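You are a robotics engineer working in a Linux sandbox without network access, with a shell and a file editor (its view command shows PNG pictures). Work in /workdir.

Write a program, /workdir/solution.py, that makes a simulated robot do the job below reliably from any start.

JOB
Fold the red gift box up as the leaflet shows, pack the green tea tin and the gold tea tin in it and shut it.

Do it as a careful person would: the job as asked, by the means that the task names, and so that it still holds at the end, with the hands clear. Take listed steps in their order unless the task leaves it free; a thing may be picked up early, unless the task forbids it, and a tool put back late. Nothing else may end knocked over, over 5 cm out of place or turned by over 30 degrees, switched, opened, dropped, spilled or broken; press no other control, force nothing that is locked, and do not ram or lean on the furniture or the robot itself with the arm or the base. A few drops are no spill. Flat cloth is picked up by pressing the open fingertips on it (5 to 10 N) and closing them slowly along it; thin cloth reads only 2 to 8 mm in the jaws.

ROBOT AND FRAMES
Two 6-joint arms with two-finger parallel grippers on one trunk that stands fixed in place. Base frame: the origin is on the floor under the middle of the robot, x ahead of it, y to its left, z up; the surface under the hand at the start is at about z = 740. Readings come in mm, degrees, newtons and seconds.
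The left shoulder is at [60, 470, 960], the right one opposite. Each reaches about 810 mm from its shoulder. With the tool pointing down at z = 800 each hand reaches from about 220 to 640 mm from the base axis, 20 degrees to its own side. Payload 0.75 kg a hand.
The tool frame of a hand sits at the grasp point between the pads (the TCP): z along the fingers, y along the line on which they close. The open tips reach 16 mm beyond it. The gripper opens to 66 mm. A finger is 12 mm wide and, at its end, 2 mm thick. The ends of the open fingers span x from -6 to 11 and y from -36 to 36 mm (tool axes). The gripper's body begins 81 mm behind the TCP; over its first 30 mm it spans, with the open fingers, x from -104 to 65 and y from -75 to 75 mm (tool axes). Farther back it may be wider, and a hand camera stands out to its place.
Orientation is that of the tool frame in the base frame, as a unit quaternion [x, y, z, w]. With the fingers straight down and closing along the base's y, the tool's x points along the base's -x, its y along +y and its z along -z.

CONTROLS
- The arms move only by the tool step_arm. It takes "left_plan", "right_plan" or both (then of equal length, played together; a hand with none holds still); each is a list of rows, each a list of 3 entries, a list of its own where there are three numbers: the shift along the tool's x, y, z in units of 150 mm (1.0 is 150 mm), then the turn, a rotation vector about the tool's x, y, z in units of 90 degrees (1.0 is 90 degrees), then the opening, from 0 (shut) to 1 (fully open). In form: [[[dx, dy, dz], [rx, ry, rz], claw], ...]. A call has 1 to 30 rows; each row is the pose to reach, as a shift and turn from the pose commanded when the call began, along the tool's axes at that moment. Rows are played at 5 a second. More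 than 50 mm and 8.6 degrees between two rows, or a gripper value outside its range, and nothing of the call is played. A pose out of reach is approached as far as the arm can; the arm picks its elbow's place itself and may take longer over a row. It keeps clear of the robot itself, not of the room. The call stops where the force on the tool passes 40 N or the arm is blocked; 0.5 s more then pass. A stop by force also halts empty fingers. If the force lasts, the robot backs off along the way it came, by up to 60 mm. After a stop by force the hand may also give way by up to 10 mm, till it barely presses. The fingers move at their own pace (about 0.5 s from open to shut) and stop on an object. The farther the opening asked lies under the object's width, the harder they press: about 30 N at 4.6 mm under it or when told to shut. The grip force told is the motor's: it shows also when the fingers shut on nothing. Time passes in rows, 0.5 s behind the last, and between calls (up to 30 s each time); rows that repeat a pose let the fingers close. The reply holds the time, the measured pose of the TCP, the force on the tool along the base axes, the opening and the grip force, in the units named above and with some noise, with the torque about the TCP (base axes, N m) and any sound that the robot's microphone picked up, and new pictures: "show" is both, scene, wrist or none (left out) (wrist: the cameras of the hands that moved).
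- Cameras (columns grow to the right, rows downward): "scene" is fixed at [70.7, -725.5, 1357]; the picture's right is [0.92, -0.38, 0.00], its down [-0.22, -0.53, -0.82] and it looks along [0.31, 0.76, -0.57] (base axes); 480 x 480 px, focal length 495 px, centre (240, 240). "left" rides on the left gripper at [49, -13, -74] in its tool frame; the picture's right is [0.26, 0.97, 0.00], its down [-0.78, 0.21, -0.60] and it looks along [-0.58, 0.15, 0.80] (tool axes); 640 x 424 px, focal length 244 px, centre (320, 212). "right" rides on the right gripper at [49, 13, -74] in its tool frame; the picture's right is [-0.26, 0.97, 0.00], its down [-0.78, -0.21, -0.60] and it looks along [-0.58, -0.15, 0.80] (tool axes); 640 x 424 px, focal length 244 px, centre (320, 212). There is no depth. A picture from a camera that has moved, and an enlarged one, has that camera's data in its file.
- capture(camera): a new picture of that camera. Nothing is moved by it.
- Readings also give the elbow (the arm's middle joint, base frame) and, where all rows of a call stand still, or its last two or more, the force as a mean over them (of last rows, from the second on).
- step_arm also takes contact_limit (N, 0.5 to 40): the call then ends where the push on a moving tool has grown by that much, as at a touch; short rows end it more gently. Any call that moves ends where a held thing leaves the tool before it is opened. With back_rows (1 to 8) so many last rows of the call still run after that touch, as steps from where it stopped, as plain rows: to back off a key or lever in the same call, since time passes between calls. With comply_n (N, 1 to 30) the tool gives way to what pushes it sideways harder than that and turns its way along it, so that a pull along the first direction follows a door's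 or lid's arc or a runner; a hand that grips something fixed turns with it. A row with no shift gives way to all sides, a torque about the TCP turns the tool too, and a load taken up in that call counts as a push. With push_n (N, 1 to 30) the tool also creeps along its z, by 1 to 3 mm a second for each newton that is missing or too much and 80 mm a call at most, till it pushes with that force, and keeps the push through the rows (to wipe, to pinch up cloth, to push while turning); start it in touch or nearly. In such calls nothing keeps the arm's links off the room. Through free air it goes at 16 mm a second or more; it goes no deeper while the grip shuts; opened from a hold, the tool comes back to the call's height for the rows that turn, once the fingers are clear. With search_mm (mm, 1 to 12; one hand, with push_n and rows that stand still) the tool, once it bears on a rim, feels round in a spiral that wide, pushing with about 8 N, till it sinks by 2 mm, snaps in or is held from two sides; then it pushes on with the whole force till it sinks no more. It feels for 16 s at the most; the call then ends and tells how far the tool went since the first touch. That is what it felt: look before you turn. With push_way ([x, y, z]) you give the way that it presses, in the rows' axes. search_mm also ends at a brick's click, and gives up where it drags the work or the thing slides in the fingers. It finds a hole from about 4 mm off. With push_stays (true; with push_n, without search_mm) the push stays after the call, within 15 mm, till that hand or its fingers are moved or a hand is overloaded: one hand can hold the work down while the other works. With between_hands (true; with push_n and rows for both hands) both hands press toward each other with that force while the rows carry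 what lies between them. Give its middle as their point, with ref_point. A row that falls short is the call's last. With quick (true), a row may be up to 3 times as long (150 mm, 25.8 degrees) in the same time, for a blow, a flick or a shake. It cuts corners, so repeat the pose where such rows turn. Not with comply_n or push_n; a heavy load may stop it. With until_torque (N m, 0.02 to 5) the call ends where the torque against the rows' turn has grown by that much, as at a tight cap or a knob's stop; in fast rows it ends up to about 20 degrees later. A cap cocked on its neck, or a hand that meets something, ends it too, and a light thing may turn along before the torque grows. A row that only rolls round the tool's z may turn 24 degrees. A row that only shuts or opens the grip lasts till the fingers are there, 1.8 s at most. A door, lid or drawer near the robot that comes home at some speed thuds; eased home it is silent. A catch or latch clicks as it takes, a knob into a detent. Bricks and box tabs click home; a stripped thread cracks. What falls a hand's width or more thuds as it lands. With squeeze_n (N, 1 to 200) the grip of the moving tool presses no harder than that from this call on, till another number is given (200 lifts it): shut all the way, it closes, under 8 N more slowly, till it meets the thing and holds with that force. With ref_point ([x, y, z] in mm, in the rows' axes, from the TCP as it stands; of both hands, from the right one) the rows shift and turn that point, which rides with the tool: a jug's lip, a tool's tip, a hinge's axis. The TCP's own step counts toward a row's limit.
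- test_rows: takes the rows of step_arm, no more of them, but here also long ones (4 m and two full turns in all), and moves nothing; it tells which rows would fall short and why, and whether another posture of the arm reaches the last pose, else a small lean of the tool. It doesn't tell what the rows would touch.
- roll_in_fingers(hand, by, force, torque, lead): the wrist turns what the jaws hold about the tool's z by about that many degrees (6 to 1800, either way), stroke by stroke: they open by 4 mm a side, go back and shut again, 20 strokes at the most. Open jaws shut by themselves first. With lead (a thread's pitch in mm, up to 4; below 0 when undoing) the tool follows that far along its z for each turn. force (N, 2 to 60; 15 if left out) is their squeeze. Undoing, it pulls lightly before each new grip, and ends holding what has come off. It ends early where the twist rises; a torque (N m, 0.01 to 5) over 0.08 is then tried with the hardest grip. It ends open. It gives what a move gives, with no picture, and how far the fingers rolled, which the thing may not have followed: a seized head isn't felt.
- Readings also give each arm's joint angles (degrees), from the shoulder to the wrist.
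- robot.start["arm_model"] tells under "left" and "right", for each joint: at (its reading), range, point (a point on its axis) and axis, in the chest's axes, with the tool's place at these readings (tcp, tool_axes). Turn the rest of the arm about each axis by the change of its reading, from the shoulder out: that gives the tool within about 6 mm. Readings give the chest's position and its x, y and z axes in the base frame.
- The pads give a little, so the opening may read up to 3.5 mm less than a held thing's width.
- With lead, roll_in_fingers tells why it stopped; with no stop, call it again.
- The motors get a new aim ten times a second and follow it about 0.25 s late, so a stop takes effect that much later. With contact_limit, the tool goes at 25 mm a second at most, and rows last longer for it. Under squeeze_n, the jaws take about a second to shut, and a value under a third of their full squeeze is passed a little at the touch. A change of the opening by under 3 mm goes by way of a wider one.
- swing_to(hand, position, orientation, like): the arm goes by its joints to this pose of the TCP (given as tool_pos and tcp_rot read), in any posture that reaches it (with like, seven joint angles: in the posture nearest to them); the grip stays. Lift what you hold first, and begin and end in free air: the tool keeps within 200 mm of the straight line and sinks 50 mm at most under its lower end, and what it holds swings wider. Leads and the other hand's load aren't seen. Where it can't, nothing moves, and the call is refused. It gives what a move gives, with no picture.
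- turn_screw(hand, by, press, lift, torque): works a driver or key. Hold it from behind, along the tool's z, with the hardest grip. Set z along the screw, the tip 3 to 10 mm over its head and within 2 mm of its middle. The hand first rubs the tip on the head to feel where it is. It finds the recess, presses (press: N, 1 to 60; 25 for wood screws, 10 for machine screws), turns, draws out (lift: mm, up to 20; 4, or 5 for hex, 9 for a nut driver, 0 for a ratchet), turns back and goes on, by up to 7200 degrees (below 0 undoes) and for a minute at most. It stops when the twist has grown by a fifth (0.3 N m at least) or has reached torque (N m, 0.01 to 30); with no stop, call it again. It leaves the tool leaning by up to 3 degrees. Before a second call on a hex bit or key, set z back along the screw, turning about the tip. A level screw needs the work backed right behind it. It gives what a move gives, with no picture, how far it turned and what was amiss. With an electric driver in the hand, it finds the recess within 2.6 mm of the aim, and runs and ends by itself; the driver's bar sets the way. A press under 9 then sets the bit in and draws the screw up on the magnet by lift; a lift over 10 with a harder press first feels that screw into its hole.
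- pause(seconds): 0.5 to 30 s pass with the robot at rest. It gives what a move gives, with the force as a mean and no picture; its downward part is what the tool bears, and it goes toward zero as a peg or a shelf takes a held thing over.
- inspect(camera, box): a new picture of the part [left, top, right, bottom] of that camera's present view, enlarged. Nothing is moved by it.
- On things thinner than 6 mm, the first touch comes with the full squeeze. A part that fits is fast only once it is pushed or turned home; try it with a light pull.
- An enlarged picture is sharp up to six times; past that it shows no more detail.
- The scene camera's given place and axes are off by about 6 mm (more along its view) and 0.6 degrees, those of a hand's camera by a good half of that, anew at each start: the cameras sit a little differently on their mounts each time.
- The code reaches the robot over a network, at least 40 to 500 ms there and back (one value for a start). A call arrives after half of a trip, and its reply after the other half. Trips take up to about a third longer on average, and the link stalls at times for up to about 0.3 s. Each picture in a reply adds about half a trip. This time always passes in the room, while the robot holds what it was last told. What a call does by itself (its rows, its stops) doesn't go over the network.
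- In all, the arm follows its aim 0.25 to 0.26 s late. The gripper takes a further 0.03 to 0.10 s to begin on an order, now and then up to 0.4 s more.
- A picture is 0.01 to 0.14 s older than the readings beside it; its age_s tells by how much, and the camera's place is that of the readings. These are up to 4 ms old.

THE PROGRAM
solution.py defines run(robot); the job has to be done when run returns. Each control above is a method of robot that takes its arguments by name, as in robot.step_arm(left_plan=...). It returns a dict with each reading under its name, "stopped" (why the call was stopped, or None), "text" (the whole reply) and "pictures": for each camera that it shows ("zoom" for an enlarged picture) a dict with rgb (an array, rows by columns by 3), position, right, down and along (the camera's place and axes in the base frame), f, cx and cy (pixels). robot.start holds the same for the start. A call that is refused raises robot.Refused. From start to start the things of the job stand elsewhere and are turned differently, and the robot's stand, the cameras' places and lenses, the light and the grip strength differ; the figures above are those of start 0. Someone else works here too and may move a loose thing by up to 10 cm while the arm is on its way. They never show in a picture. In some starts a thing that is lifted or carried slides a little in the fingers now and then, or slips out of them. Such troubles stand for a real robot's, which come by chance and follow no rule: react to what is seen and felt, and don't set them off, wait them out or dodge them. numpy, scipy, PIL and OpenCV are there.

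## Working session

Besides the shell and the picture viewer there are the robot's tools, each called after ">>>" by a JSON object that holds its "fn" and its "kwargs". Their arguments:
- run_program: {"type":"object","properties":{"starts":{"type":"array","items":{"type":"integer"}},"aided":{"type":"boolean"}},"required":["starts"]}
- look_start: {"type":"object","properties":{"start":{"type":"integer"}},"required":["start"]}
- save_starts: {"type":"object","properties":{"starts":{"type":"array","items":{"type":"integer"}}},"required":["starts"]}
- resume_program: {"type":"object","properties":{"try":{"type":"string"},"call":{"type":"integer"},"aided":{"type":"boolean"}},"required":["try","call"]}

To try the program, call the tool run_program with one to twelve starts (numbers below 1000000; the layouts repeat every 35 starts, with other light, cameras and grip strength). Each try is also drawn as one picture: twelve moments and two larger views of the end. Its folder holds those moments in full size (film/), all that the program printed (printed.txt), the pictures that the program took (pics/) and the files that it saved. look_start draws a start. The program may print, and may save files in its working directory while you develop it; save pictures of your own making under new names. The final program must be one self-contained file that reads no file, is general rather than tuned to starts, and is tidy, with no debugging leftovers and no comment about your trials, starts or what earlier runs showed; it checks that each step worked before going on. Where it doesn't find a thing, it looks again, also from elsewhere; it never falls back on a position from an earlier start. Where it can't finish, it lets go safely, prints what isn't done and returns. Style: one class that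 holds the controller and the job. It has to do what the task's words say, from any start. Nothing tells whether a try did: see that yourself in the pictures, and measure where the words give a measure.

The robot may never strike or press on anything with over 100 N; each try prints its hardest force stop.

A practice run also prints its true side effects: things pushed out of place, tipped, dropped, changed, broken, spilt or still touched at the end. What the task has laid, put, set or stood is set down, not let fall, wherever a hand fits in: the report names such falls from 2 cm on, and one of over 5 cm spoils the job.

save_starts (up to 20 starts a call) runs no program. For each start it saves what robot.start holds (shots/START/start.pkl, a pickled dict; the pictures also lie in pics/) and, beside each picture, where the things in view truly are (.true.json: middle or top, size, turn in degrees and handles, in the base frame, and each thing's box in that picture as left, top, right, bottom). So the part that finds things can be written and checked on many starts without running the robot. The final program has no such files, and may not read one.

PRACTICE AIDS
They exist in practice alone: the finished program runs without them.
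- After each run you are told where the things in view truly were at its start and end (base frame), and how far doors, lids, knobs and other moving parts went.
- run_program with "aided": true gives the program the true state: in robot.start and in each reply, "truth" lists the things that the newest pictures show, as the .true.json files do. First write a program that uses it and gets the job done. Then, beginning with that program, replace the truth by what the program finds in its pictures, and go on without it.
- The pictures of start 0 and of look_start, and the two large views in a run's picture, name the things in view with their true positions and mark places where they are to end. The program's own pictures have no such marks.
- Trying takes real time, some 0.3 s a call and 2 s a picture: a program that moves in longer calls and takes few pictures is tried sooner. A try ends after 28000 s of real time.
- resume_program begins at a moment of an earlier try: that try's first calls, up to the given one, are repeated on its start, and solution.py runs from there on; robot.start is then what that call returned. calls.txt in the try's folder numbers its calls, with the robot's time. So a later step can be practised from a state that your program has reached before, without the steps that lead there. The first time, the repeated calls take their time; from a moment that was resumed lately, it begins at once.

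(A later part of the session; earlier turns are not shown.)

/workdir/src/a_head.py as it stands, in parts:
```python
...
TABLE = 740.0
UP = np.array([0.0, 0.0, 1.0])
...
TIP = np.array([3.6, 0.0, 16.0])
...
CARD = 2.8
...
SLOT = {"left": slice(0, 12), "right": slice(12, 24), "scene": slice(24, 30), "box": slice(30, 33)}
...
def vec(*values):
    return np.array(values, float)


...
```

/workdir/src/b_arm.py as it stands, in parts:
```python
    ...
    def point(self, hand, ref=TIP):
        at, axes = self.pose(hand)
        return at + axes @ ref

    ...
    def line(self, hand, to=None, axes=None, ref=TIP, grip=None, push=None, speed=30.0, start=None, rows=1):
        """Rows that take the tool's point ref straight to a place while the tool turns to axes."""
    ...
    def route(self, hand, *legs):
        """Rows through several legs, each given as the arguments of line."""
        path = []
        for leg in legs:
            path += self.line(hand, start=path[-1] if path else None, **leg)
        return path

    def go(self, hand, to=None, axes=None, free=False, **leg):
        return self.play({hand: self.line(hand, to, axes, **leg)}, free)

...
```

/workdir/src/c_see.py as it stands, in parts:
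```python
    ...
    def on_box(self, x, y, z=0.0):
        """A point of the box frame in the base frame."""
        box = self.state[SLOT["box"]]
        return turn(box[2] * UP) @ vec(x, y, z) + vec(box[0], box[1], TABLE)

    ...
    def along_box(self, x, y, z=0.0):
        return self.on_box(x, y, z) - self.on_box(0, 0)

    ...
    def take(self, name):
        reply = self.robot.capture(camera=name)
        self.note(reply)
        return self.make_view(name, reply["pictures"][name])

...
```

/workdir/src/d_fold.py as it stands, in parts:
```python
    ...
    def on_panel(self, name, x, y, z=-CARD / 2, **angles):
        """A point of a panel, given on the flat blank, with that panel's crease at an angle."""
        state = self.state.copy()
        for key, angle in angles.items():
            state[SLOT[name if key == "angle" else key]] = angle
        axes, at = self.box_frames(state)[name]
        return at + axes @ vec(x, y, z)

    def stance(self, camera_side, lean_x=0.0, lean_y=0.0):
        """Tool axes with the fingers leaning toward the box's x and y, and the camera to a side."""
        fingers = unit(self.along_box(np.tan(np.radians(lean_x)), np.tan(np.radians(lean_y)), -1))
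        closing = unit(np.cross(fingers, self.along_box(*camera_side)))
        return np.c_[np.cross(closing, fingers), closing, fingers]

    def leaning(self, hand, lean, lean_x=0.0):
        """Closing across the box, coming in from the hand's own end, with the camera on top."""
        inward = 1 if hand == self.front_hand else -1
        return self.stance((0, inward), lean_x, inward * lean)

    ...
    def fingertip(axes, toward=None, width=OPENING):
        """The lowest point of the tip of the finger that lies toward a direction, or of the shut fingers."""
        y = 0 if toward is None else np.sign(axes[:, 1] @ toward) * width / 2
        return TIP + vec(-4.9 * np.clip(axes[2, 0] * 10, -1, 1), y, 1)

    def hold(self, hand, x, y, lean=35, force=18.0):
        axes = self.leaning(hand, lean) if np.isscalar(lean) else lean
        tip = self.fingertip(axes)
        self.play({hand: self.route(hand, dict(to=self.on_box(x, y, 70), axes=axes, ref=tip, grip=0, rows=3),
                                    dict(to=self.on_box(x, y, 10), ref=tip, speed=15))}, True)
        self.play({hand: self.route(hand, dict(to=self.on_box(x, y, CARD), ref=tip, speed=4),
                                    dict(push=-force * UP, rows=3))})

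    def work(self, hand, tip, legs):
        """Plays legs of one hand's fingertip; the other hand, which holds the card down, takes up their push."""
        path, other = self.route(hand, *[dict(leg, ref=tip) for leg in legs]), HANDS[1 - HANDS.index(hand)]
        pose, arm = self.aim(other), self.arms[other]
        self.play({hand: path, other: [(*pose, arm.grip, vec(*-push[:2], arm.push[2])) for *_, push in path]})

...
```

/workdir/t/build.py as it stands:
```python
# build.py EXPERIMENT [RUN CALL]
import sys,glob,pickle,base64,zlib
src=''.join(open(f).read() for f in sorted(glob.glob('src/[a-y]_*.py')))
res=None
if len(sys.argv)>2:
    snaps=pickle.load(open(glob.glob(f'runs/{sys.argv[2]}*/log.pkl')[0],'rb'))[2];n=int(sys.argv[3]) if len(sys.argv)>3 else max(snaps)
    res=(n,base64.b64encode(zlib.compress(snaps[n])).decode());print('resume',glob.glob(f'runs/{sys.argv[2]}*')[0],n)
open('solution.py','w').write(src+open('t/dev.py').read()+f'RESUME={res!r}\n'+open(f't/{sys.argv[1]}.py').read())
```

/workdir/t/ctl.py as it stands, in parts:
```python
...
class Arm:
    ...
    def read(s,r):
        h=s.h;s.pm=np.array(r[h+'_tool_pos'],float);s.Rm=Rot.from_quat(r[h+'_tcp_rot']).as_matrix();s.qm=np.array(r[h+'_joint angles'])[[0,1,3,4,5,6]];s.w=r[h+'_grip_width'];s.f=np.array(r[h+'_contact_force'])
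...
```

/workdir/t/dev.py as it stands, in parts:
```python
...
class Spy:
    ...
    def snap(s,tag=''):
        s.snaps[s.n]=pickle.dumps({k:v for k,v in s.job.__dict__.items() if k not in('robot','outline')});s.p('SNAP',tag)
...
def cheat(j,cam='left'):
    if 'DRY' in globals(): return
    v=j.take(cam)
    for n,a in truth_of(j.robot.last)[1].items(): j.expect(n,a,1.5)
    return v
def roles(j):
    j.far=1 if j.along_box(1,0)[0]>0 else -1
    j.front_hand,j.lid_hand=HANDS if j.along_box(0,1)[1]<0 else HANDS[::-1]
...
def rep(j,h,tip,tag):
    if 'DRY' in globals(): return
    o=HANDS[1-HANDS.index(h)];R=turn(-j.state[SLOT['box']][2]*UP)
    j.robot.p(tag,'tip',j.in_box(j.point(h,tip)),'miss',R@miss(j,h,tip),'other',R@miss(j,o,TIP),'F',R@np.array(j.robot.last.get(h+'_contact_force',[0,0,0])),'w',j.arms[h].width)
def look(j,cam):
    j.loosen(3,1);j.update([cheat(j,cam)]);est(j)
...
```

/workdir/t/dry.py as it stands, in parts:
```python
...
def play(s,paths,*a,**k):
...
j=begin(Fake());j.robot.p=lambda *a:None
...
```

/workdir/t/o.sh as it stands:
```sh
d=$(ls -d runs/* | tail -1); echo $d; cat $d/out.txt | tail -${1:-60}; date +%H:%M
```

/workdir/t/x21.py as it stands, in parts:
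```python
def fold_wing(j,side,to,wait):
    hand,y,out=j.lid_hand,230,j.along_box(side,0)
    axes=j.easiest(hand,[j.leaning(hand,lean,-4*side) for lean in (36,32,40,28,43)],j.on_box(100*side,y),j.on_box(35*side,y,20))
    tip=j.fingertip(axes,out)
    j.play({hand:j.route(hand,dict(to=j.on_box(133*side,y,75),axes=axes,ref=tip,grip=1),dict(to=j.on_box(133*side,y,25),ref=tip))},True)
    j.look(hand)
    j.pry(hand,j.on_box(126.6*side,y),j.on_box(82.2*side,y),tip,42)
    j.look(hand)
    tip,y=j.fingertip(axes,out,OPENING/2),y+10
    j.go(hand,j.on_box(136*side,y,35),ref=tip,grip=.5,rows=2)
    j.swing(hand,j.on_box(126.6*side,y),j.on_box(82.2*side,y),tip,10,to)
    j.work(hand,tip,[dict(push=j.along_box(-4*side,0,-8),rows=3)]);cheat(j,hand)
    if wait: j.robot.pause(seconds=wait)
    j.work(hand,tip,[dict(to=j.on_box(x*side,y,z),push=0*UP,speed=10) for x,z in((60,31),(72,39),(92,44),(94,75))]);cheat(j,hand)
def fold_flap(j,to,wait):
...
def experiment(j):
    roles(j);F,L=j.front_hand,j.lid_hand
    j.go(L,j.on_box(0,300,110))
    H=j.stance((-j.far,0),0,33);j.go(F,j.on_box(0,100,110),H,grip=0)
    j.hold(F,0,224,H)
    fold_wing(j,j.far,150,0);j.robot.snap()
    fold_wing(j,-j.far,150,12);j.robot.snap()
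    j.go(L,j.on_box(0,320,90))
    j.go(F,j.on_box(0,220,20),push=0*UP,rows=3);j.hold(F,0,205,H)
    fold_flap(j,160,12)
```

```bash
cd /workdir && python3 - <<'EOF'
s=open('t/x21.py').read()
s=s.replace("j.hold(F,0,205,H)","j.hold(F,0,186,j.stance((-j.far,0),0,25))").replace("dict(to=j.on_box(133*side,y,75),axes","dict(to=j.on_box(133*side,y+12,75),axes").replace("((60,31),(72,39),(92,44),(94,75))]);","((60,31),(72,39),(92,44),(94,75))]+[dict(to=j.on_box(94*side,y+10,75))]);")
open('t/x21.py','w').write(s)
EOF
python3 t/build.py x21 038 104 && python3 t/dry.py
```

```text
resume runs/038_start4 104
['swing:647', 'fold_wing:789'] q5=40 el=55 {'hands': 3}
['fold_wing:792', 'experiment:810'] q5=41 el=55 {'hands': 4}
['fold_wing:783', 'experiment:811'] q5=20 el=93 {'hands': 5}
['swing:647', 'fold_wing:789'] q5=20 el=55 {'hands': 2}
['fold_wing:792', 'experiment:811'] q5=23 el=55 {'hands': 4}
['swing:647', 'fold_flap:801'] q5=32 el=60 {'hands': -7}
['fold_flap:802', 'experiment:814'] q5=36 el=60 {'hands': -6}
['fold_flap:804', 'experiment:814'] q5=36 el=60 {'hands': -4}
dry ok 26 calls 84.4 s
```

>>> {"fn": "resume_program", "kwargs": {"try": "038_start4", "call": 104, "aided": true}}

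```text
start 4: the program ran to its end; ended at 376 s after 41 calls; force stops 0; side effects: gift box lid is still touched; picture: runs/039_start4/film.png
truly, at the start (base frame, mm): red gift box middle [423.0, 35.0, 741.0], turned 180.0 degrees; green tea tin middle [471.0, 379.0, 750.0], turned 92.0 degrees; red gift box inside top [423.0, 33.0, 743.0], turned 180.0 degrees; gold tea tin middle [509.0, -359.0, 750.0], turned -59.0 degrees; red gift box right back ear middle [310.0, -73.0, 741.0], turned to 0.0 degrees (shut 90.0, open 0.0); red gift box wall top middle [423.0, 173.0, 741.0], turned to -0.0 degrees (shut 90.0, open 0.0); red gift box inner wall middle [424.0, 202.0, 741.0], turned to -0.0 degrees (shut 90.0, open 0.0); red gift box right lid wing middle [320.0, -180.0, 741.0], turned to 0.0 degrees (shut 90.0, open 0.0); red gift box front wall middle [423.0, 143.0, 741.0], turned to -0.0 degrees (shut 90.0, open 0.0); red gift box right front ear middle [310.0, 142.0, 741.0], turned to -0.0 degrees (shut 90.0, open 0.0); red gift box back wall middle [423.0, -74.0, 741.0], turned to -0.0 degrees (shut 90.0, open 0.0); red gift box lid middle [423.0, -177.0, 741.0], turned to 0.0 degrees (shut 90.0, open 0.0); red gift box right side middle [310.0, 35.0, 741.0], turned to -0.0 degrees (shut 90.0, open 0.0); red gift box left front ear middle [536.0, 142.0, 741.0], turned to -0.0 degrees (shut 90.0, open 0.0); red gift box lid flap middle [422.0, -275.0, 741.0], turned to 0.0 degrees (shut 90.0, open 0.0); red gift box left lid wing middle [525.0, -180.0, 741.0], turned to 0.0 degrees (shut 90.0, open 0.0)
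truly, at the end (base frame, mm): red gift box middle [399.0, 137.0, 742.0], turned 180.0 degrees; green tea tin middle [471.0, 379.0, 750.0], turned 92.0 degrees; red gift box inside top [399.0, 135.0, 743.0], turned 180.0 degrees; gold tea tin middle [509.0, -359.0, 750.0], turned -59.0 degrees; red gift box lid middle [399.0, -75.0, 741.0], turned to 0.1 degrees (shut 90.0, open 0.0); red gift box lid flap middle [399.0, -151.0, 763.0], turned to 90.8 degrees (shut 90.0, open 0.0); red gift box back wall middle [399.0, 28.0, 741.0], turned to -0.1 degrees (shut 90.0, open 0.0); red gift box left lid wing middle [483.0, -78.0, 762.0], turned to 84.7 degrees (shut 90.0, open 0.0); red gift box right lid wing middle [318.0, -78.0, 762.0], turned to 93.6 degrees (shut 90.0, open 0.0); red gift box left back ear middle [456.0, 59.0, 767.0], turned to 90.5 degrees (shut 90.0, open 0.0); red gift box right back ear middle [342.0, 61.0, 767.0], turned to 93.9 degrees (shut 90.0, open 0.0); red gift box left side middle [485.0, 137.0, 768.0], turned to 91.3 degrees (shut 90.0, open 0.0); red gift box right side middle [313.0, 137.0, 768.0], turned to 91.3 degrees (shut 90.0, open 0.0); red gift box inner wall middle [399.0, 211.0, 769.0], turned to 96.3 degrees (shut 90.0, open 0.0); red gift box wall top middle [399.0, 215.0, 795.0], turned to 82.8 degrees (shut 90.0, open 0.0); red gift box front wall middle [399.0, 218.0, 768.0], turned to 89.5 degrees (shut 90.0, open 0.0)
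truly, parts that move: red gift box right back ear turns from 90 (shut) to 0 (open) degrees: 0 at the start, 0 to 94.2 on the way, 93.9 at the end; red gift box wall top turns from 90 (shut) to 0 (open) degrees: -0 at the start, -0 to 83.3 on the way, 82.8 at the end; red gift box inner wall turns from 90 (shut) to 0 (open) degrees: -0 at the start, -0 to 102.4 on the way, 96.3 at the end; red gift box right lid wing turns from 90 (shut) to 0 (open) degrees: 0 at the start, 0 to 156.6 on the way, 93.6 at the end; red gift box front wall turns from 90 (shut) to 0 (open) degrees: -0 at the start, -0 to 89.6 on the way, 89.5 at the end; red gift box right front ear turns from 90 (shut) to 0 (open) degrees: -0 at the start, -0 to -0 on the way, -0 at the end; red gift box back wall turns from 90 (shut) to 0 (open) degrees: -0 at the start, -1 to 0.2 on the way, -0.1 at the end; red gift box lid turns from 90 (shut) to 0 (open) degrees: 0 at the start, -0.2 to 0.2 on the way, 0.1 at the end
```

```bash
cd /workdir && sh t/o.sh
```

```text
runs/039_start4
[110]    T [398.0, 134.0, -180.0, 0] s+=91 s-=91 be+=94 be-=91 front=90 top=83 inner=96
[110]    E [401.  133.1 179.5] s+=91 s-=91 fe+=90 fe-=92 be+=94 be-=91 front=90 top=83 inner=96 w+=1
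[112]    T [398.0, 134.0, -180.0, 0] s+=91 s-=91 be+=94 be-=90 front=90 top=83 inner=96 w-=14
[112]    E [400.8 133.2 179.5] s+=91 s-=91 fe+=90 fe-=92 be+=94 be-=90 front=90 top=83 inner=96 w-=14
[116]    T [398.0, 134.0, -180.0, 0] s+=91 s-=91 be+=94 be-=90 front=90 top=83 inner=96 w-=163
[118]    T [398.0, 134.0, -180.0, 0] s+=91 s-=91 be+=94 be-=90 front=90 top=83 inner=96 w-=85
[118] SNAP 
[120]    T [398.0, 134.0, -180.0, 0] s+=91 s-=91 be+=94 be-=90 front=90 top=83 inner=96
[120]    E [400.5 131.2 179.6] s+=91 s-=91 fe+=90 fe-=92 be+=94 be-=90 front=90 top=83 inner=96 w-=85
[122]    T [398.0, 134.0, -180.0, 0] s+=91 s-=91 be+=94 be-=90 front=90 top=83 inner=96 w+=10
[122]    E [400.9 131.4 179.5] s+=91 s-=91 fe+=90 fe-=92 be+=94 be-=90 front=90 top=83 inner=96 w+=10 w-=85
[126]    T [400.0, 135.0, 180.0, 0] s+=91 s-=91 be+=94 be-=90 front=90 top=83 inner=96 w+=154 w-=85
[129]    T [400.0, 135.0, 180.0, 0] s+=91 s-=91 be+=94 be-=90 front=90 top=83 inner=96 w+=94 w-=85
[129] SNAP 
[135]    T [399.0, 137.0, 180.0, 0] s+=91 s-=91 be+=94 be-=90 front=90 top=83 inner=96 w+=94 w-=85
[135]    E [399.4 135.1 179.4] s+=91 s-=91 fe+=90 fe-=92 be+=94 be-=90 front=90 top=83 inner=96 w+=94 w-=85
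[137]    T [399.0, 136.0, 180.0, 0] s+=91 s-=91 be+=94 be-=90 front=90 top=83 inner=96 w+=94 w-=85 flap=8
[137]    E [400.2 135.2 179.7] s+=91 s-=91 fe+=90 fe-=92 be+=94 be-=90 front=90 top=83 inner=96 w+=94 w-=85 flap=8
[142]    T [399.0, 136.0, 180.0, 0] s+=91 s-=91 be+=94 be-=90 front=90 top=83 inner=96 w+=94 w-=85 flap=152
[145]    T [399.0, 137.0, 180.0, 0] s+=91 s-=91 be+=94 be-=90 front=90 top=83 inner=96 w+=94 w-=85 flap=91
[145] SNAP end
19:11
```

```bash
cd /workdir
cat > t/x22.py <<'EOF'
def raise_back(j):
    hand,out=j.lid_hand,j.along_box(0,1)
    axes=j.stance((-j.far,0),0,-25);tip=j.fingertip(axes,out)
    j.play({hand:j.route(hand,dict(to=j.on_box(0,300,80),axes=axes,ref=tip,grip=1),dict(to=j.on_box(0,297,12),ref=tip,speed=15))},True)
    hinge=j.on_box(0,81.6,1.4);legs=[dict(to=j.on_box(0,294,1),speed=4,push=-2*UP)]
    def leg(a):
        r=out*np.cos(np.radians(a))+UP*np.sin(np.radians(a));n=np.cross(r,np.cross(out,UP))
        P=hinge+207.5*r+1.4*n+(np.clip(a/3,0,12)*axes[:,2] if a<65 else -r*(12+(a-65)))
        P[2]=max(P[2],TABLE+.5)
        return dict(to=P,speed=8 if a<25 else 14,push=-6*r*np.clip((50-a)/25,0,1)-n,rows=4 if a==0 else 1)
    j.work(hand,tip,legs+[leg(a) for a in np.arange(0,31,5)]);rep(j,hand,tip,'30');cheat(j,hand)
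    j.work(hand,tip,[leg(a) for a in np.arange(35,66,5)]);rep(j,hand,tip,'65');cheat(j,hand)
    j.work(hand,tip,[leg(a) for a in np.arange(70,101,5)]);rep(j,hand,tip,'100');cheat(j,hand);j.robot.snap()
    j.work(hand,tip,[dict(leg(a),speed=25) for a in(90,75,65)]+[dict(to=j.on_box(0,260,190))]);cheat(j,hand)
def experiment(j):
    roles(j);F,L=j.front_hand,j.lid_hand
    j.go(L,j.on_box(0,320,110))
    j.go(F,j.on_box(0,186,80),push=0*UP);j.go(F,j.on_box(0,0,90));j.hold(F,0,0,j.stance((-j.far,0),0,10),14)
    raise_back(j);j.robot.snap()
EOF
python3 t/build.py x22 039 145 && python3 t/dry.py
```

```text
resume runs/039_start4 145
['experiment:795'] q5=43 el=105 {'l back ear- rail': 6}
['raise_back:791', 'experiment:797'] q5=43 el=94 {'hands': -3}
DRY FAIL the right arm does not reach
   experiment raise_back(j);j.robot.snap()
   raise_back j.work(hand,tip,[leg(a) for a in np.arange(70,101,5)]);rep(j,hand,tip,'100');cheat(j,hand);j.robot.snap()
   work self.play({hand: path, other: [(*pose, arm.grip, vec(*-push[:2], arm.push[2])) for *_, push in path]})
   play return [(-x, y) for x, y in outline[::-1]]
   play raise Failure(f"the {hand} arm does not reach")
```

```bash
cd /workdir && python3 - <<'EOF'
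s=open('t/x22.py').read()
s=s.replace("""        P=hinge+207.5*r+1.4*n+(np.clip(a/3,0,12)*axes[:,2] if a<65 else -r*(12+(a-65)))""","""        lean=np.interp(a,[15,50],[25,50]);A=j.stance((-j.far,0),0,-lean)
        P=hinge+207.5*r+1.4*n+np.clip(a/2.5,0,22)*(A[:,2] if a+lean<90 else -r)""").replace("return dict(to=P,speed","return dict(to=P,axes=A,speed").replace("j.hold(F,0,0,j.stance((-j.far,0),0,10),14)","j.hold(F,0,-15,j.stance((-j.far,0),0,18),14)")
open('t/x22.py','w').write(s)
EOF
python3 t/build.py x22 039 145 && python3 t/dry.py
```

```text
resume runs/039_start4 145
['experiment:796'] q5=43 el=105 {'l back ear- rail': 6}
dry ok 10 calls 28.2 s
```

>>> {"fn": "resume_program", "kwargs": {"try": "039_start4", "call": 145, "aided": true}}

```text
start 4: the program ran to its end; ended at 401 s after 14 calls; force stops 0; side effects: gift box is still touched; picture: runs/040_start4/film.png
truly, at the start (base frame, mm): red gift box middle [423.0, 35.0, 741.0], turned 180.0 degrees; green tea tin middle [471.0, 379.0, 750.0], turned 92.0 degrees; red gift box inside top [423.0, 33.0, 743.0], turned 180.0 degrees; gold tea tin middle [509.0, -359.0, 750.0], turned -59.0 degrees; red gift box right back ear middle [310.0, -73.0, 741.0], turned to 0.0 degrees (shut 90.0, open 0.0); red gift box wall top middle [423.0, 173.0, 741.0], turned to -0.0 degrees (shut 90.0, open 0.0); red gift box inner wall middle [424.0, 202.0, 741.0], turned to -0.0 degrees (shut 90.0, open 0.0); red gift box right lid wing middle [320.0, -180.0, 741.0], turned to 0.0 degrees (shut 90.0, open 0.0); red gift box front wall middle [423.0, 143.0, 741.0], turned to -0.0 degrees (shut 90.0, open 0.0); red gift box right front ear middle [310.0, 142.0, 741.0], turned to -0.0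 degrees (shut 90.0, open 0.0); red gift box back wall middle [423.0, -74.0, 741.0], turned to -0.0 degrees (shut 90.0, open 0.0); red gift box lid middle [423.0, -177.0, 741.0], turned to 0.0 degrees (shut 90.0, open 0.0); red gift box right side middle [310.0, 35.0, 741.0], turned to -0.0 degrees (shut 90.0, open 0.0); red gift box left front ear middle [536.0, 142.0, 741.0], turned to -0.0 degrees (shut 90.0, open 0.0); red gift box lid flap middle [422.0, -275.0, 741.0], turned to 0.0 degrees (shut 90.0, open 0.0); red gift box left lid wing middle [525.0, -180.0, 741.0], turned to 0.0 degrees (shut 90.0, open 0.0)
truly, at the end (base frame, mm): red gift box middle [397.0, 140.0, 741.0], turned 180.0 degrees; green tea tin middle [471.0, 379.0, 750.0], turned 92.0 degrees; red gift box inside top [397.0, 138.0, 743.0], turned 180.0 degrees; gold tea tin middle [509.0, -359.0, 750.0], turned -59.0 degrees; red gift box inner wall middle [398.0, 215.0, 769.0], turned to 96.3 degrees (shut 90.0, open 0.0); red gift box front wall middle [398.0, 222.0, 768.0], turned to 89.5 degrees (shut 90.0, open 0.0); red gift box wall top middle [398.0, 218.0, 795.0], turned to 82.8 degrees (shut 90.0, open 0.0); red gift box left side middle [483.0, 139.0, 768.0], turned to 91.3 degrees (shut 90.0, open 0.0); red gift box right side middle [311.0, 140.0, 768.0], turned to 91.3 degrees (shut 90.0, open 0.0); red gift box left back ear middle [453.0, 62.0, 767.0], turned to 90.4 degrees (shut 90.0, open 0.0); red gift box right back ear middle [340.0, 64.0, 767.0], turned to 93.9 degrees (shut 90.0, open 0.0); red gift box back wall middle [397.0, 32.0, 741.0], turned to 0.0 degrees (shut 90.0, open 0.0); red gift box lid flap middle [396.0, -135.0, 805.0], turned to 92.4 degrees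 (shut 90.0, open 0.0); red gift box left lid wing middle [480.0, -67.0, 783.0], turned to 84.6 degrees (shut 90.0, open 0.0); red gift box lid middle [396.0, -68.0, 763.0], turned to 15.9 degrees (shut 90.0, open 0.0); red gift box right lid wing middle [315.0, -66.0, 783.0], turned to 93.0 degrees (shut 90.0, open 0.0)
truly, parts that move: red gift box right back ear turns from 90 (shut) to 0 (open) degrees: 0 at the start, 0 to 94 on the way, 93.9 at the end; red gift box wall top turns from 90 (shut) to 0 (open) degrees: -0 at the start, -0 to 82.8 on the way, 82.8 at the end; red gift box inner wall turns from 90 (shut) to 0 (open) degrees: -0 at the start, -0 to 96.4 on the way, 96.3 at the end; red gift box right lid wing turns from 90 (shut) to 0 (open) degrees: 0 at the start, 0 to 155.8 on the way, 93 at the end; red gift box front wall turns from 90 (shut) to 0 (open) degrees: -0 at the start, -0 to 89.5 on the way, 89.5 at the end; red gift box right front ear turns from 90 (shut) to 0 (open) degrees: -0 at the start, -0 to 89.6 on the way, 89.6 at the end; red gift box back wall turns from 90 (shut) to 0 (open) degrees: -0 at the start, -0.3 to 5 on the way, 0 at the end; red gift box lid turns from 90 (shut) to 0 (open) degrees: 0 at the start, 0 to 29.3 on the way, 15.9 at the end
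```

```bash
cd /workdir && sh t/o.sh
```

```text
runs/040_start4
[152] 30 tip [  1.1 257.1  91.3] miss [ 1.1  2.1 -2.9] other [1.2 1.1 0.6] F [-4.8 -0.5 -4.9] w 65.7
[153]    T [397.0, 140.0, 180.0, 0] s+=91 s-=91 be+=94 be-=90 front=90 top=83 inner=96 back=5 lid=29 w+=93 w-=85 flap=92
[154] 65 tip [  1.4 161.2 168.1] miss [ 1.4 -0.  -0.9] other [1.2 1.4 0.8] F [9.2 8.7 0.4] w 65.7
[155]    T [397.0, 140.0, 180.0, 0] s+=91 s-=91 be+=94 be-=90 front=90 top=83 inner=96 lid=16 w+=93 w-=85 flap=92
[156] 100 tip [  0.9  50.  181.2] miss [ 0.9 -0.7 -3.2] other [1.4 1.1 0.7] F [10.8 13.9 -1. ] w 65.7
[157]    T [397.0, 140.0, 180.0, 0] s+=91 s-=91 fe+=90 be+=94 be-=90 front=90 top=83 inner=96 lid=16 w+=93 w-=85
[157] SNAP 
[159]    T [397.0, 140.0, 180.0, 0] s+=91 s-=91 be+=94 be-=90 front=90 top=83 inner=96 lid=16 w+=93 w-=85 flap=92
[159] SNAP 
[159] SNAP end
19:16
```

```bash
cd /workdir && cat > t/x23.py <<'EOF'
def polar(j,a,r): return j.on_box(0,81.6+r*np.cos(np.radians(a)),1.4+r*np.sin(np.radians(a)))
def experiment(j):
    roles(j);F,L=j.front_hand,j.lid_hand
    st=lambda a:j.stance((-j.far,0),0,-a)
    j.play({L:j.route(L,dict(to=j.on_box(0,300,150),axes=st(36),grip=0),dict(to=j.on_box(0,300,40)),dict(to=j.on_box(0,295,14),speed=12))},True)
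    def leg(a):
        return dict(to=polar(j,a,np.interp(a,[3,15,60,95],[190,184,175,120])),axes=st(np.interp(a,[5,30],[36,52])),speed=8 if a<20 else 14)
    for A in((4,8,12,16,20),(25,30,35,40,45,50),(55,60,65,70,75,80),(85,90,95,98)):
        j.work(L,TIP,[leg(a) for a in A]);rep(j,L,TIP,A[-1]);cheat(j,L)
    j.robot.snap();j.robot.pause(seconds=10)
    j.work(L,TIP,[dict(to=j.on_box(0,120,125),speed=15),dict(to=j.on_box(0,230,135),speed=25)]);cheat(j,L);j.robot.snap()
    A=j.stance((-j.far,0),0,0)
    j.play({F:j.route(F,dict(push=0*UP,rows=2),dict(to=j.on_box(0,-15,75),speed=20),dict(to=j.on_box(0,-78,75),axes=A,grip=.5))},True)
    j.play({F:j.route(F,dict(to=j.on_box(0,-78,28),speed=12),dict(grip=0,rows=5))});rep(j,F,TIP,'pinch');cheat(j,F)
    d=vec(400,40,0)-j.on_box(0,0,-740)
    j.play({F:j.line(F,j.on_box(0,-78,29)+d,speed=15),L:j.line(L,j.point(L)+d,speed=15)});j.state[SLOT['box']][:2]+=d[:2]
    j.play({F:j.route(F,dict(grip=.5,rows=4),dict(to=j.on_box(0,-78,100)))});j.look(F);j.look(L);j.robot.snap()
EOF
python3 t/build.py x23 040 159 && python3 t/dry.py
```

```text
resume runs/040_start4 159
dry ok 10 calls 28.2 s
```

>>> {"fn": "resume_program", "kwargs": {"try": "040_start4", "call": 159, "aided": true}}

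```text
start 4: the program ran to its end; ended at 439 s after 19 calls; force stops 1, the hardest at 40 N; side effects: none; picture: runs/041_start4/film.png
truly, at the start (base frame, mm): red gift box middle [423.0, 35.0, 741.0], turned 180.0 degrees; green tea tin middle [471.0, 379.0, 750.0], turned 92.0 degrees; red gift box inside top [423.0, 33.0, 743.0], turned 180.0 degrees; gold tea tin middle [509.0, -359.0, 750.0], turned -59.0 degrees; red gift box right back ear middle [310.0, -73.0, 741.0], turned to 0.0 degrees (shut 90.0, open 0.0); red gift box wall top middle [423.0, 173.0, 741.0], turned to -0.0 degrees (shut 90.0, open 0.0); red gift box inner wall middle [424.0, 202.0, 741.0], turned to -0.0 degrees (shut 90.0, open 0.0); red gift box right lid wing middle [320.0, -180.0, 741.0], turned to 0.0 degrees (shut 90.0, open 0.0); red gift box front wall middle [423.0, 143.0, 741.0], turned to -0.0 degrees (shut 90.0, open 0.0); red gift box right front ear middle [310.0, 142.0, 741.0], turned to -0.0 degrees (shut 90.0, open 0.0); red gift box back wall middle [423.0, -74.0, 741.0], turned to -0.0 degrees (shut 90.0, open 0.0); red gift box lid middle [423.0, -177.0, 741.0], turned to 0.0 degrees (shut 90.0, open 0.0); red gift box right side middle [310.0, 35.0, 741.0], turned to -0.0 degrees (shut 90.0, open 0.0); red gift box left front ear middle [536.0, 142.0, 741.0], turned to -0.0 degrees (shut 90.0, open 0.0); red gift box lid flap middle [422.0, -275.0, 741.0], turned to 0.0 degrees (shut 90.0, open 0.0); red gift box left lid wing middle [525.0, -180.0, 741.0], turned to 0.0 degrees (shut 90.0, open 0.0)
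truly, at the end (base frame, mm): red gift box middle [401.0, 210.0, 742.0], turned -173.0 degrees; green tea tin middle [471.0, 379.0, 750.0], turned 92.0 degrees; red gift box inside top [401.0, 208.0, 743.0], turned -173.0 degrees; gold tea tin middle [509.0, -359.0, 750.0], turned -59.0 degrees; red gift box right back ear middle [354.0, 127.0, 767.0], turned to 93.8 degrees (shut 90.0, open 0.0); red gift box left back ear middle [468.0, 140.0, 769.0], turned to 90.1 degrees (shut 90.0, open 0.0); red gift box lid middle [424.0, 25.0, 798.0], turned to 47.1 degrees (shut 90.0, open 0.0); red gift box back wall middle [415.0, 102.0, 741.0], turned to -0.0 degrees (shut 90.0, open 0.0); red gift box right lid wing middle [343.0, 27.0, 814.0], turned to 93.0 degrees (shut 90.0, open 0.0); red gift box left lid wing middle [507.0, 48.0, 814.0], turned to 81.2 degrees (shut 90.0, open 0.0); red gift box lid flap middle [429.0, -10.0, 868.0], turned to 92.4 degrees (shut 90.0, open 0.0); red gift box right side middle [316.0, 199.0, 768.0], turned to 91.3 degrees (shut 90.0, open 0.0); red gift box left side middle [487.0, 221.0, 768.0], turned to 88.8 degrees (shut 90.0, open 0.0); red gift box wall top middle [391.0, 288.0, 795.0], turned to 82.8 degrees (shut 90.0, open 0.0); red gift box inner wall middle [392.0, 284.0, 769.0], turned to 96.3 degrees (shut 90.0, open 0.0); red gift box front wall middle [391.0, 291.0, 768.0], turned to 89.5 degrees (shut 90.0, open 0.0)
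truly, parts that move: red gift box right back ear turns from 90 (shut) to 0 (open) degrees: 0 at the start, 0 to 97.6 on the way, 93.8 at the end; red gift box wall top turns from 90 (shut) to 0 (open) degrees: -0 at the start, -0 to 82.8 on the way, 82.8 at the end; red gift box inner wall turns from 90 (shut) to 0 (open) degrees: -0 at the start, -0 to 96.3 on the way, 96.3 at the end; red gift box right lid wing turns from 90 (shut) to 0 (open) degrees: 0 at the start, 0 to 93 on the way, 93 at the end; red gift box front wall turns from 90 (shut) to 0 (open) degrees: -0 at the start, -0 to 89.5 on the way, 89.5 at the end; red gift box right front ear turns from 90 (shut) to 0 (open) degrees: -0 at the start, -0 to -0 on the way, -0 at the end; red gift box back wall turns from 90 (shut) to 0 (open) degrees: -0 at the start, -0.1 to 11.5 on the way, -0 at the end; red gift box lid turns from 90 (shut) to 0 (open) degrees: 0 at the start, 0 to 94.8 on the way, 47.1 at the end
```

```bash
cd /workdir && sh t/o.sh
```

```text
runs/041_start4
[161] 20 tip [  0.  252.1  62.7] miss [ 0.  -1.4 -1.3] other [1.  1.3 0.8] F [-8.  -6.1 -7.1] w 0.0
[162]    T [397.0, 140.0, 180.0, 0] s+=91 s-=91 be+=94 be-=90 front=90 top=83 back=2 lid=30 w+=93 w-=85 flap=92
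[163] 50 tip [  0.3 195.6 134.4] miss [ 0.3  0.2 -2.6] other [1.  1.3 0.8] F [-0.5  0.9 -7.7] w 0.0
[164]    T [397.0, 140.0, 180.0, 0] s+=91 s-=91 be+=94 be-=90 front=90 top=83 back=12 lid=52 w+=93 w-=85 flap=92
[165] 80 tip [  0.3 106.6 142.1] miss [ 0.3  0.  -0.7] other [0.9 1.4 0.8] F [6.7 9.6 2.7] w 0.0
[166]    T [397.0, 140.0, 180.0, 0] s+=91 s-=91 be+=94 be-=90 front=90 top=83 back=8 lid=93 w+=93 w-=85 flap=92
[167]   > stops so far: 1, the hardest at 40 N
[167]   > stopped in row 5 (right hand): the force on the tool passed its limit at 40 N (the readings are from after the stop); the commanded pose is now the measured one
[167] 98 tip [-27.1  87.4 139.1] miss [-0. -0. -0.] other [0. 0. 0.] F [-7.7 -6.4  0.1] w 0.0
[168]    T [409.0, 156.0, -172.0, 0] s+=91 s-=89 be+=98 be-=90 front=90 top=83 back=8 lid=95 w+=93 w-=81 flap=92
[168] SNAP 
[170]   > stops so far: 1, the hardest at 40 N
[171]    T [402.0, 210.0, -173.0, 0] s+=91 s-=89 be+=94 be-=90 front=90 top=83 inner=96 lid=47 w+=93 w-=81 flap=92
[171] SNAP 
[172]   > stops so far: 1, the hardest at 40 N
[173]   > stops so far: 1, the hardest at 40 N
[173] pinch tip [  1.7 -79.5  25.9] miss [ 1.7 -1.5 -2.1] other [2.8 1.6 3.6] F [-1.3  2.5  3.8] w 0.0
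[174]    T [401.0, 210.0, -173.0, 0] s+=91 s-=89 be+=94 be-=90 front=90 top=83 inner=96 lid=47 w+=93 w-=81 flap=92
[175]   > stops so far: 1, the hardest at 40 N
[176]   > stops so far: 1, the hardest at 40 N
[177]    T [401.0, 210.0, -173.0, 0] s+=91 s-=89 be+=94 be-=90 front=90 top=83 inner=96 lid=47 w+=93 w-=81 flap=92
[177]    E [399.1  41.6 179.4] s+=91 s-=89 fe+=90 fe-=92 be+=94 be-=90 front=89 top=83 inner=96 lid=47 w+=93 w-=81 flap=92
[178]    T [401.0, 210.0, -173.0, 0] s+=91 s-=89 be+=94 be-=90 front=90 top=83 inner=96 lid=47 w+=93 w-=81 flap=92
[178]    E [399.1  41.6 179.4] s+=91 s-=89 fe+=90 fe-=92 be+=94 be-=90 front=90 top=83 inner=96 lid=47 w+=93 w-=81 flap=92
[178] SNAP 
[178] SNAP end
19:20
```

```bash
cd /workdir
cat > t/x24.py <<'EOF'
def on_lid(j,b,T,s,gap=0):
    return j.on_panel('lid',0,134.7+s,-CARD/2-gap,back=b,lid=T-b)
def experiment(j):
    roles(j);F,L=j.front_hand,j.lid_hand
    j.go(F,j.on_box(0,-15,15),push=0*UP,rows=3);j.hold(F,0,-5,15,18)
    A=j.leaning(L,44);tip=TIP+[4.9,0,1]
    j.play({L:j.route(L,dict(to=j.on_box(0,305,150),axes=A,grip=0),dict(to=j.on_box(0,305,45)),dict(to=j.on_box(0,298,18),speed=12))},True)
    legs=[dict(to=on_lid(j,0,T,np.interp(T,[6,20,80],[142,134,110])),speed=8 if T<20 else 14) for T in (6,12,18,26,34,42,50,58,66,74,80)]
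    j.work(L,tip,legs);rep(j,L,tip,'up');cheat(j,L)
    j.work(L,tip,[dict(to=on_lid(j,0,80,10),speed=12)]);rep(j,L,tip,'dive');cheat(j,L);j.robot.snap()
    def leg(b):
        r=j.along_box(0,np.cos(np.radians(b)),np.sin(np.radians(b)));n=j.along_box(0,-np.sin(np.radians(b)),np.cos(np.radians(b)))
        return dict(to=on_lid(j,b,max(80,b+38),10),speed=4,push=-7*r*np.clip((70-b)/40,0,1)+3*n*(b>0),rows=4 if b==0 else 1)
    for B in((0,6,12,18,24,30),(36,42,48,54,60),(66,72,78)):
        j.work(L,tip,[leg(b) for b in B]);rep(j,L,tip,B[-1]);cheat(j,L)
    j.robot.snap();j.robot.pause(seconds=10)
    j.work(L,tip,[dict(to=j.on_box(0,135,52),speed=8,push=0*UP),dict(to=j.on_box(0,190,70),speed=15)]);cheat(j,L);j.look(F);j.robot.snap()
EOF
python3 t/build.py x24 040 159 && python3 t/dry.py
```

```text
resume runs/040_start4 159
['experiment:788'] q5=31 el=92 {'r lid stalk': 6, 'r wing+ rail': 1, 'r wing- rail': 4, 'r flap stalk': 0, 'r flap wrist': 5}
['experiment:793'] q5=31 el=91 {'r lid stalk': 2, 'r wing+ rail': 0}
['experiment:793'] q5=32 el=87 {'r lid stalk': 4, 'r wing+ rail': 3}
dry ok 10 calls 33.2 s
```

>>> {"fn": "resume_program", "kwargs": {"try": "040_start4", "call": 159, "aided": true}}

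```text
start 4: the program ran to its end; ended at 443 s after 18 calls; force stops 0; side effects: gift box is still touched; picture: runs/042_start4/film.png
truly, at the start (base frame, mm): red gift box middle [423.0, 35.0, 741.0], turned 180.0 degrees; green tea tin middle [471.0, 379.0, 750.0], turned 92.0 degrees; red gift box inside top [423.0, 33.0, 743.0], turned 180.0 degrees; gold tea tin middle [509.0, -359.0, 750.0], turned -59.0 degrees; red gift box right back ear middle [310.0, -73.0, 741.0], turned to 0.0 degrees (shut 90.0, open 0.0); red gift box wall top middle [423.0, 173.0, 741.0], turned to -0.0 degrees (shut 90.0, open 0.0); red gift box inner wall middle [424.0, 202.0, 741.0], turned to -0.0 degrees (shut 90.0, open 0.0); red gift box right lid wing middle [320.0, -180.0, 741.0], turned to 0.0 degrees (shut 90.0, open 0.0); red gift box front wall middle [423.0, 143.0, 741.0], turned to -0.0 degrees (shut 90.0, open 0.0); red gift box right front ear middle [310.0, 142.0, 741.0], turned to -0.0 degrees (shut 90.0, open 0.0); red gift box back wall middle [423.0, -74.0, 741.0], turned to -0.0 degrees (shut 90.0, open 0.0); red gift box lid middle [423.0, -177.0, 741.0], turned to 0.0 degrees (shut 90.0, open 0.0); red gift box right side middle [310.0, 35.0, 741.0], turned to -0.0 degrees (shut 90.0, open 0.0); red gift box left front ear middle [536.0, 142.0, 741.0], turned to -0.0 degrees (shut 90.0, open 0.0); red gift box lid flap middle [422.0, -275.0, 741.0], turned to 0.0 degrees (shut 90.0, open 0.0); red gift box left lid wing middle [525.0, -180.0, 741.0], turned to 0.0 degrees (shut 90.0, open 0.0)
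truly, at the end (base frame, mm): red gift box middle [398.0, 141.0, 741.0], turned -180.0 degrees; green tea tin middle [471.0, 379.0, 750.0], turned 92.0 degrees; red gift box inside top [398.0, 140.0, 743.0], turned -180.0 degrees; gold tea tin middle [509.0, -359.0, 750.0], turned -59.0 degrees; red gift box lid middle [399.0, -7.0, 847.0], turned to 32.4 degrees (shut 90.0, open 0.0); red gift box inner wall middle [397.0, 216.0, 769.0], turned to 96.3 degrees (shut 90.0, open 0.0); red gift box front wall middle [397.0, 223.0, 768.0], turned to 89.5 degrees (shut 90.0, open 0.0); red gift box wall top middle [397.0, 220.0, 795.0], turned to 82.8 degrees (shut 90.0, open 0.0); red gift box left side middle [484.0, 142.0, 768.0], turned to 91.2 degrees (shut 90.0, open 0.0); red gift box right side middle [312.0, 141.0, 768.0], turned to 91.3 degrees (shut 90.0, open 0.0); red gift box left front ear middle [454.0, 220.0, 767.0], turned to 89.6 degrees (shut 90.0, open 0.0); red gift box right back ear middle [342.0, 65.0, 767.0], turned to 93.8 degrees (shut 90.0, open 0.0); red gift box back wall middle [398.0, 39.0, 758.0], turned to 38.4 degrees (shut 90.0, open 0.0); red gift box left lid wing middle [482.0, 11.0, 857.0], turned to 84.6 degrees (shut 90.0, open 0.0); red gift box right lid wing middle [318.0, 10.0, 857.0], turned to 93.0 degrees (shut 90.0, open 0.0); red gift box lid flap middle [399.0, -11.0, 925.0], turned to 92.9 degrees (shut 90.0, open 0.0)
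truly, parts that move: red gift box right back ear turns from 90 (shut) to 0 (open) degrees: 0 at the start, 0 to 93.9 on the way, 93.8 at the end; red gift box wall top turns from 90 (shut) to 0 (open) degrees: -0 at the start, -0 to 82.8 on the way, 82.8 at the end; red gift box inner wall turns from 90 (shut) to 0 (open) degrees: -0 at the start, -0 to 96.3 on the way, 96.3 at the end; red gift box right lid wing turns from 90 (shut) to 0 (open) degrees: 0 at the start, 0 to 93 on the way, 93 at the end; red gift box front wall turns from 90 (shut) to 0 (open) degrees: -0 at the start, -0 to 89.5 on the way, 89.5 at the end; red gift box right front ear turns from 90 (shut) to 0 (open) degrees: -0 at the start, -0 to -0 on the way, -0 at the end; red gift box back wall turns from 90 (shut) to 0 (open) degrees: -0 at the start, -0 to 76.8 on the way, 38.4 at the end; red gift box lid turns from 90 (shut) to 0 (open) degrees: 0 at the start, 0 to 64.4 on the way, 32.4 at the end
```

```bash
cd /workdir && sh t/o.sh
```

```text
runs/042_start4
[164] up tip [ -0.3 155.7 107.5] miss [-0.3  0.5 -2. ] other [-0.7  0.4  0.9] F [6.9 9.5 2.6] w 0.0
[165]    T [397.0, 140.0, 180.0, 0] s+=91 s-=91 be+=94 be-=90 front=90 top=83 inner=96 back=14 lid=62 w+=93 w-=85 flap=92
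[166] dive tip [ -1.1 139.    9.2] miss [-1.1  1.2 -1.9] other [-1.6 -1.7  0.8] F [5.7 7.8 5.7] w 0.0
[167]    T [398.0, 143.0, -180.0, 0] s+=91 s-=91 be+=94 be-=90 front=90 top=83 inner=96 back=7 lid=64 w+=93 w-=85 flap=93
[167] SNAP 
[168] 30 tip [  3.5 129.1  30.3] miss [ 3.5 -1.6 -7.3] other [-1.3 -0.4  0.7] F [ 0.6  4.5 -8. ] w 0.0
[169]    T [398.0, 142.0, -180.0, 0] s+=91 s-=91 be+=94 be-=90 front=90 top=83 inner=96 back=24 lid=51 w+=93 w-=85 flap=93
[170] 60 tip [ -0.  108.3  54. ] miss [-0.   0.2 -3.5] other [-1.2 -0.2  0.7] F [ 7.7 10.8  1.6] w 0.0
[171]    T [398.0, 142.0, -180.0, 0] s+=91 s-=91 be+=94 be-=90 front=90 top=83 inner=96 back=54 lid=44 w+=93 w-=85 flap=93
[172] 78 tip [ 0.2 88.  62.2] miss [ 0.2 -1.5 -0.7] other [-1.2 -0.2  0.7] F [ 9.1 12.1  4.9] w 0.0
[173]    T [398.0, 141.0, -180.0, 0] s+=91 s-=91 be+=94 be-=90 front=90 top=83 inner=96 back=75 lid=39 w+=93 w-=85 flap=93
[173] SNAP 
[176]    T [398.0, 141.0, -180.0, 0] s+=91 s-=91 be+=94 be-=90 front=90 top=83 inner=96 back=38 lid=32 w+=93 w-=85 flap=93
[177]    T [398.0, 141.0, -180.0, 0] s+=91 s-=91 fe-=90 be+=94 front=90 top=83 inner=96 back=38 lid=32 w+=93 w-=85 flap=93
[177]    E [399.6 135.2 179.7] s+=91 s-=91 fe+=90 fe-=90 be+=94 be-=90 front=90 top=83 inner=96 back=38 lid=32 w+=93 w-=85 flap=93
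[177] SNAP 
[177] SNAP end
19:25
```

```bash
cd /workdir
cat > t/x25.py <<'EOF'
def on_lid(j,b,T,s,gap=0):
    return j.on_panel('lid',0,134.7+s,-CARD/2-gap,back=b,lid=T-b)
def experiment(j):
    roles(j);F,L=j.front_hand,j.lid_hand;j.state[SLOT['box']][1]+=2.5
    A=j.leaning(F,40)
    j.play({F:j.route(F,dict(push=0*UP,rows=2),dict(to=j.on_box(0,-15,80),speed=20),dict(to=j.on_box(0,-100,80),axes=A,grip=1),dict(to=j.on_box(0,-100,38)))},True)
    j.go(F,j.on_box(0,-83,38),ref=TIP+[4.9,0,1],speed=4)
    A=j.leaning(L,44);tip=TIP+[0,0,1]
    def leg(b,T,fwd=0,down=0,s=32):
        return dict(to=on_lid(j,b,T,s,abs(4.9*np.sin(np.radians(T-134)))),speed=4,push=j.along_box(0,-fwd,-down))
    j.go(L,on_lid(j,38,70,32,15),ref=tip,free=True)
    j.work(L,tip,[leg(b,b+33,2) for b in range(38,91,13)]+[leg(90,125,5)]);rep(j,L,tip,'90');cheat(j,F);j.robot.snap()
    for T in((132,140),(148,156),(162,168),(174,180)):
        j.work(L,tip,[leg(90,t,6,np.interp(t,[125,160],[1,4])) for t in T]);rep(j,L,tip,T[-1]);cheat(j,F)
    j.robot.snap()
    j.work(L,tip,[leg(90,180,6,12),dict(rows=5)]);rep(j,L,tip,'press');cheat(j,F);j.take('scene');j.robot.snap()
    j.work(L,tip,[dict(push=0*UP,rows=2),dict(to=j.on_box(0,70,130),speed=10)]);cheat(j,F);j.robot.pause(seconds=5);cheat(j,L)
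EOF
python3 t/build.py x25 042 177 && python3 t/dry.py
```

```text
resume runs/042_start4 177
['experiment:789'] q5=33 el=94 {'r lid cam': 0, 'r flap cam': 6}
['experiment:790'] q5=33 el=75 {'r lid finger': 0, 'r lid rail': 0, 'r lid wrist': 0, 'r wing+ rail': 1, 'r wing- rail': 3, 'r flap rail': 0, 'r flap cam': 0, 'r flap wrist': 0}
['experiment:792'] q5=34 el=73 {'r wing+ rail': 0, 'r flap rail': 5, 'r flap wrist': 4}
['experiment:792'] q5=34 el=72 {'r lid wrist': 1, 'r wing+ rail': 1}
['experiment:792'] q5=34 el=71 {'r wing+ rail': 0, 'r flap wrist': 2}
['experiment:792'] q5=33 el=70 {'r lid wrist': 0, 'r flap wrist': 0}
['experiment:795'] q5=33 el=70 {'r flap rail': 0}
dry ok 10 calls 23.6 s
```

>>> {"fn": "resume_program", "kwargs": {"try": "042_start4", "call": 177, "aided": true}}

```text
start 4: the program ran to its end; ended at 471 s after 20 calls; force stops 1, the hardest at 40 N; side effects: gift box front is still touched; gift box lid is still touched; picture: runs/043_start4/film.png
truly, at the start (base frame, mm): red gift box middle [423.0, 35.0, 741.0], turned 180.0 degrees; green tea tin middle [471.0, 379.0, 750.0], turned 92.0 degrees; red gift box inside top [423.0, 33.0, 743.0], turned 180.0 degrees; gold tea tin middle [509.0, -359.0, 750.0], turned -59.0 degrees; red gift box right back ear middle [310.0, -73.0, 741.0], turned to 0.0 degrees (shut 90.0, open 0.0); red gift box wall top middle [423.0, 173.0, 741.0], turned to -0.0 degrees (shut 90.0, open 0.0); red gift box inner wall middle [424.0, 202.0, 741.0], turned to -0.0 degrees (shut 90.0, open 0.0); red gift box right lid wing middle [320.0, -180.0, 741.0], turned to 0.0 degrees (shut 90.0, open 0.0); red gift box front wall middle [423.0, 143.0, 741.0], turned to -0.0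 degrees (shut 90.0, open 0.0); red gift box right front ear middle [310.0, 142.0, 741.0], turned to -0.0 degrees (shut 90.0, open 0.0); red gift box back wall middle [423.0, -74.0, 741.0], turned to -0.0 degrees (shut 90.0, open 0.0); red gift box lid middle [423.0, -177.0, 741.0], turned to 0.0 degrees (shut 90.0, open 0.0); red gift box right side middle [310.0, 35.0, 741.0], turned to -0.0 degrees (shut 90.0, open 0.0); red gift box left front ear middle [536.0, 142.0, 741.0], turned to -0.0 degrees (shut 90.0, open 0.0); red gift box lid flap middle [422.0, -275.0, 741.0], turned to 0.0 degrees (shut 90.0, open 0.0); red gift box left lid wing middle [525.0, -180.0, 741.0], turned to 0.0 degrees (shut 90.0, open 0.0)
truly, at the end (base frame, mm): red gift box middle [398.0, 146.0, 741.0], turned -179.0 degrees; green tea tin middle [471.0, 379.0, 750.0], turned 92.0 degrees; red gift box inside top [398.0, 144.0, 743.0], turned -179.0 degrees; gold tea tin middle [509.0, -359.0, 750.0], turned -59.0 degrees; red gift box lid middle [400.0, 69.0, 864.0], turned to 39.7 degrees (shut 90.0, open 0.0); red gift box front wall middle [397.0, 228.0, 768.0], turned to 89.5 degrees (shut 90.0, open 0.0); red gift box wall top middle [397.0, 224.0, 795.0], turned to 82.9 degrees (shut 90.0, open 0.0); red gift box inner wall middle [397.0, 221.0, 769.0], turned to 96.2 degrees (shut 90.0, open 0.0); red gift box lid flap middle [399.0, 114.0, 928.0], turned to 92.5 degrees (shut 90.0, open 0.0); red gift box right lid wing middle [319.0, 88.0, 860.0], turned to 92.9 degrees (shut 90.0, open 0.0); red gift box left lid wing middle [485.0, 91.0, 860.0], turned to 80.4 degrees (shut 90.0, open 0.0); red gift box back wall middle [401.0, 55.0, 766.0], turned to 68.6 degrees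 (shut 90.0, open 0.0); red gift box right back ear middle [344.0, 69.0, 767.0], turned to 94.4 degrees (shut 90.0, open 0.0); red gift box left side middle [484.0, 148.0, 768.0], turned to 91.0 degrees (shut 90.0, open 0.0); red gift box left back ear middle [457.0, 69.0, 767.0], turned to 91.0 degrees (shut 90.0, open 0.0); red gift box right side middle [313.0, 144.0, 768.0], turned to 91.2 degrees (shut 90.0, open 0.0)
truly, parts that move: red gift box right back ear turns from 90 (shut) to 0 (open) degrees: 0 at the start, 0 to 116.1 on the way, 94.4 at the end; red gift box wall top turns from 90 (shut) to 0 (open) degrees: -0 at the start, -0 to 82.9 on the way, 82.9 at the end; red gift box inner wall turns from 90 (shut) to 0 (open) degrees: -0 at the start, -0 to 96.4 on the way, 96.2 at the end; red gift box right lid wing turns from 90 (shut) to 0 (open) degrees: 0 at the start, 0 to 93 on the way, 92.9 at the end; red gift box front wall turns from 90 (shut) to 0 (open) degrees: -0 at the start, -0 to 90.5 on the way, 89.5 at the end; red gift box right front ear turns from 90 (shut) to 0 (open) degrees: -0 at the start, -0 to -0 on the way, -0 at the end; red gift box back wall turns from 90 (shut) to 0 (open) degrees: -0 at the start, -0 to 91.4 on the way, 68.6 at the end; red gift box lid turns from 90 (shut) to 0 (open) degrees: 0 at the start, 0 to 64.4 on the way, 39.7 at the end
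```

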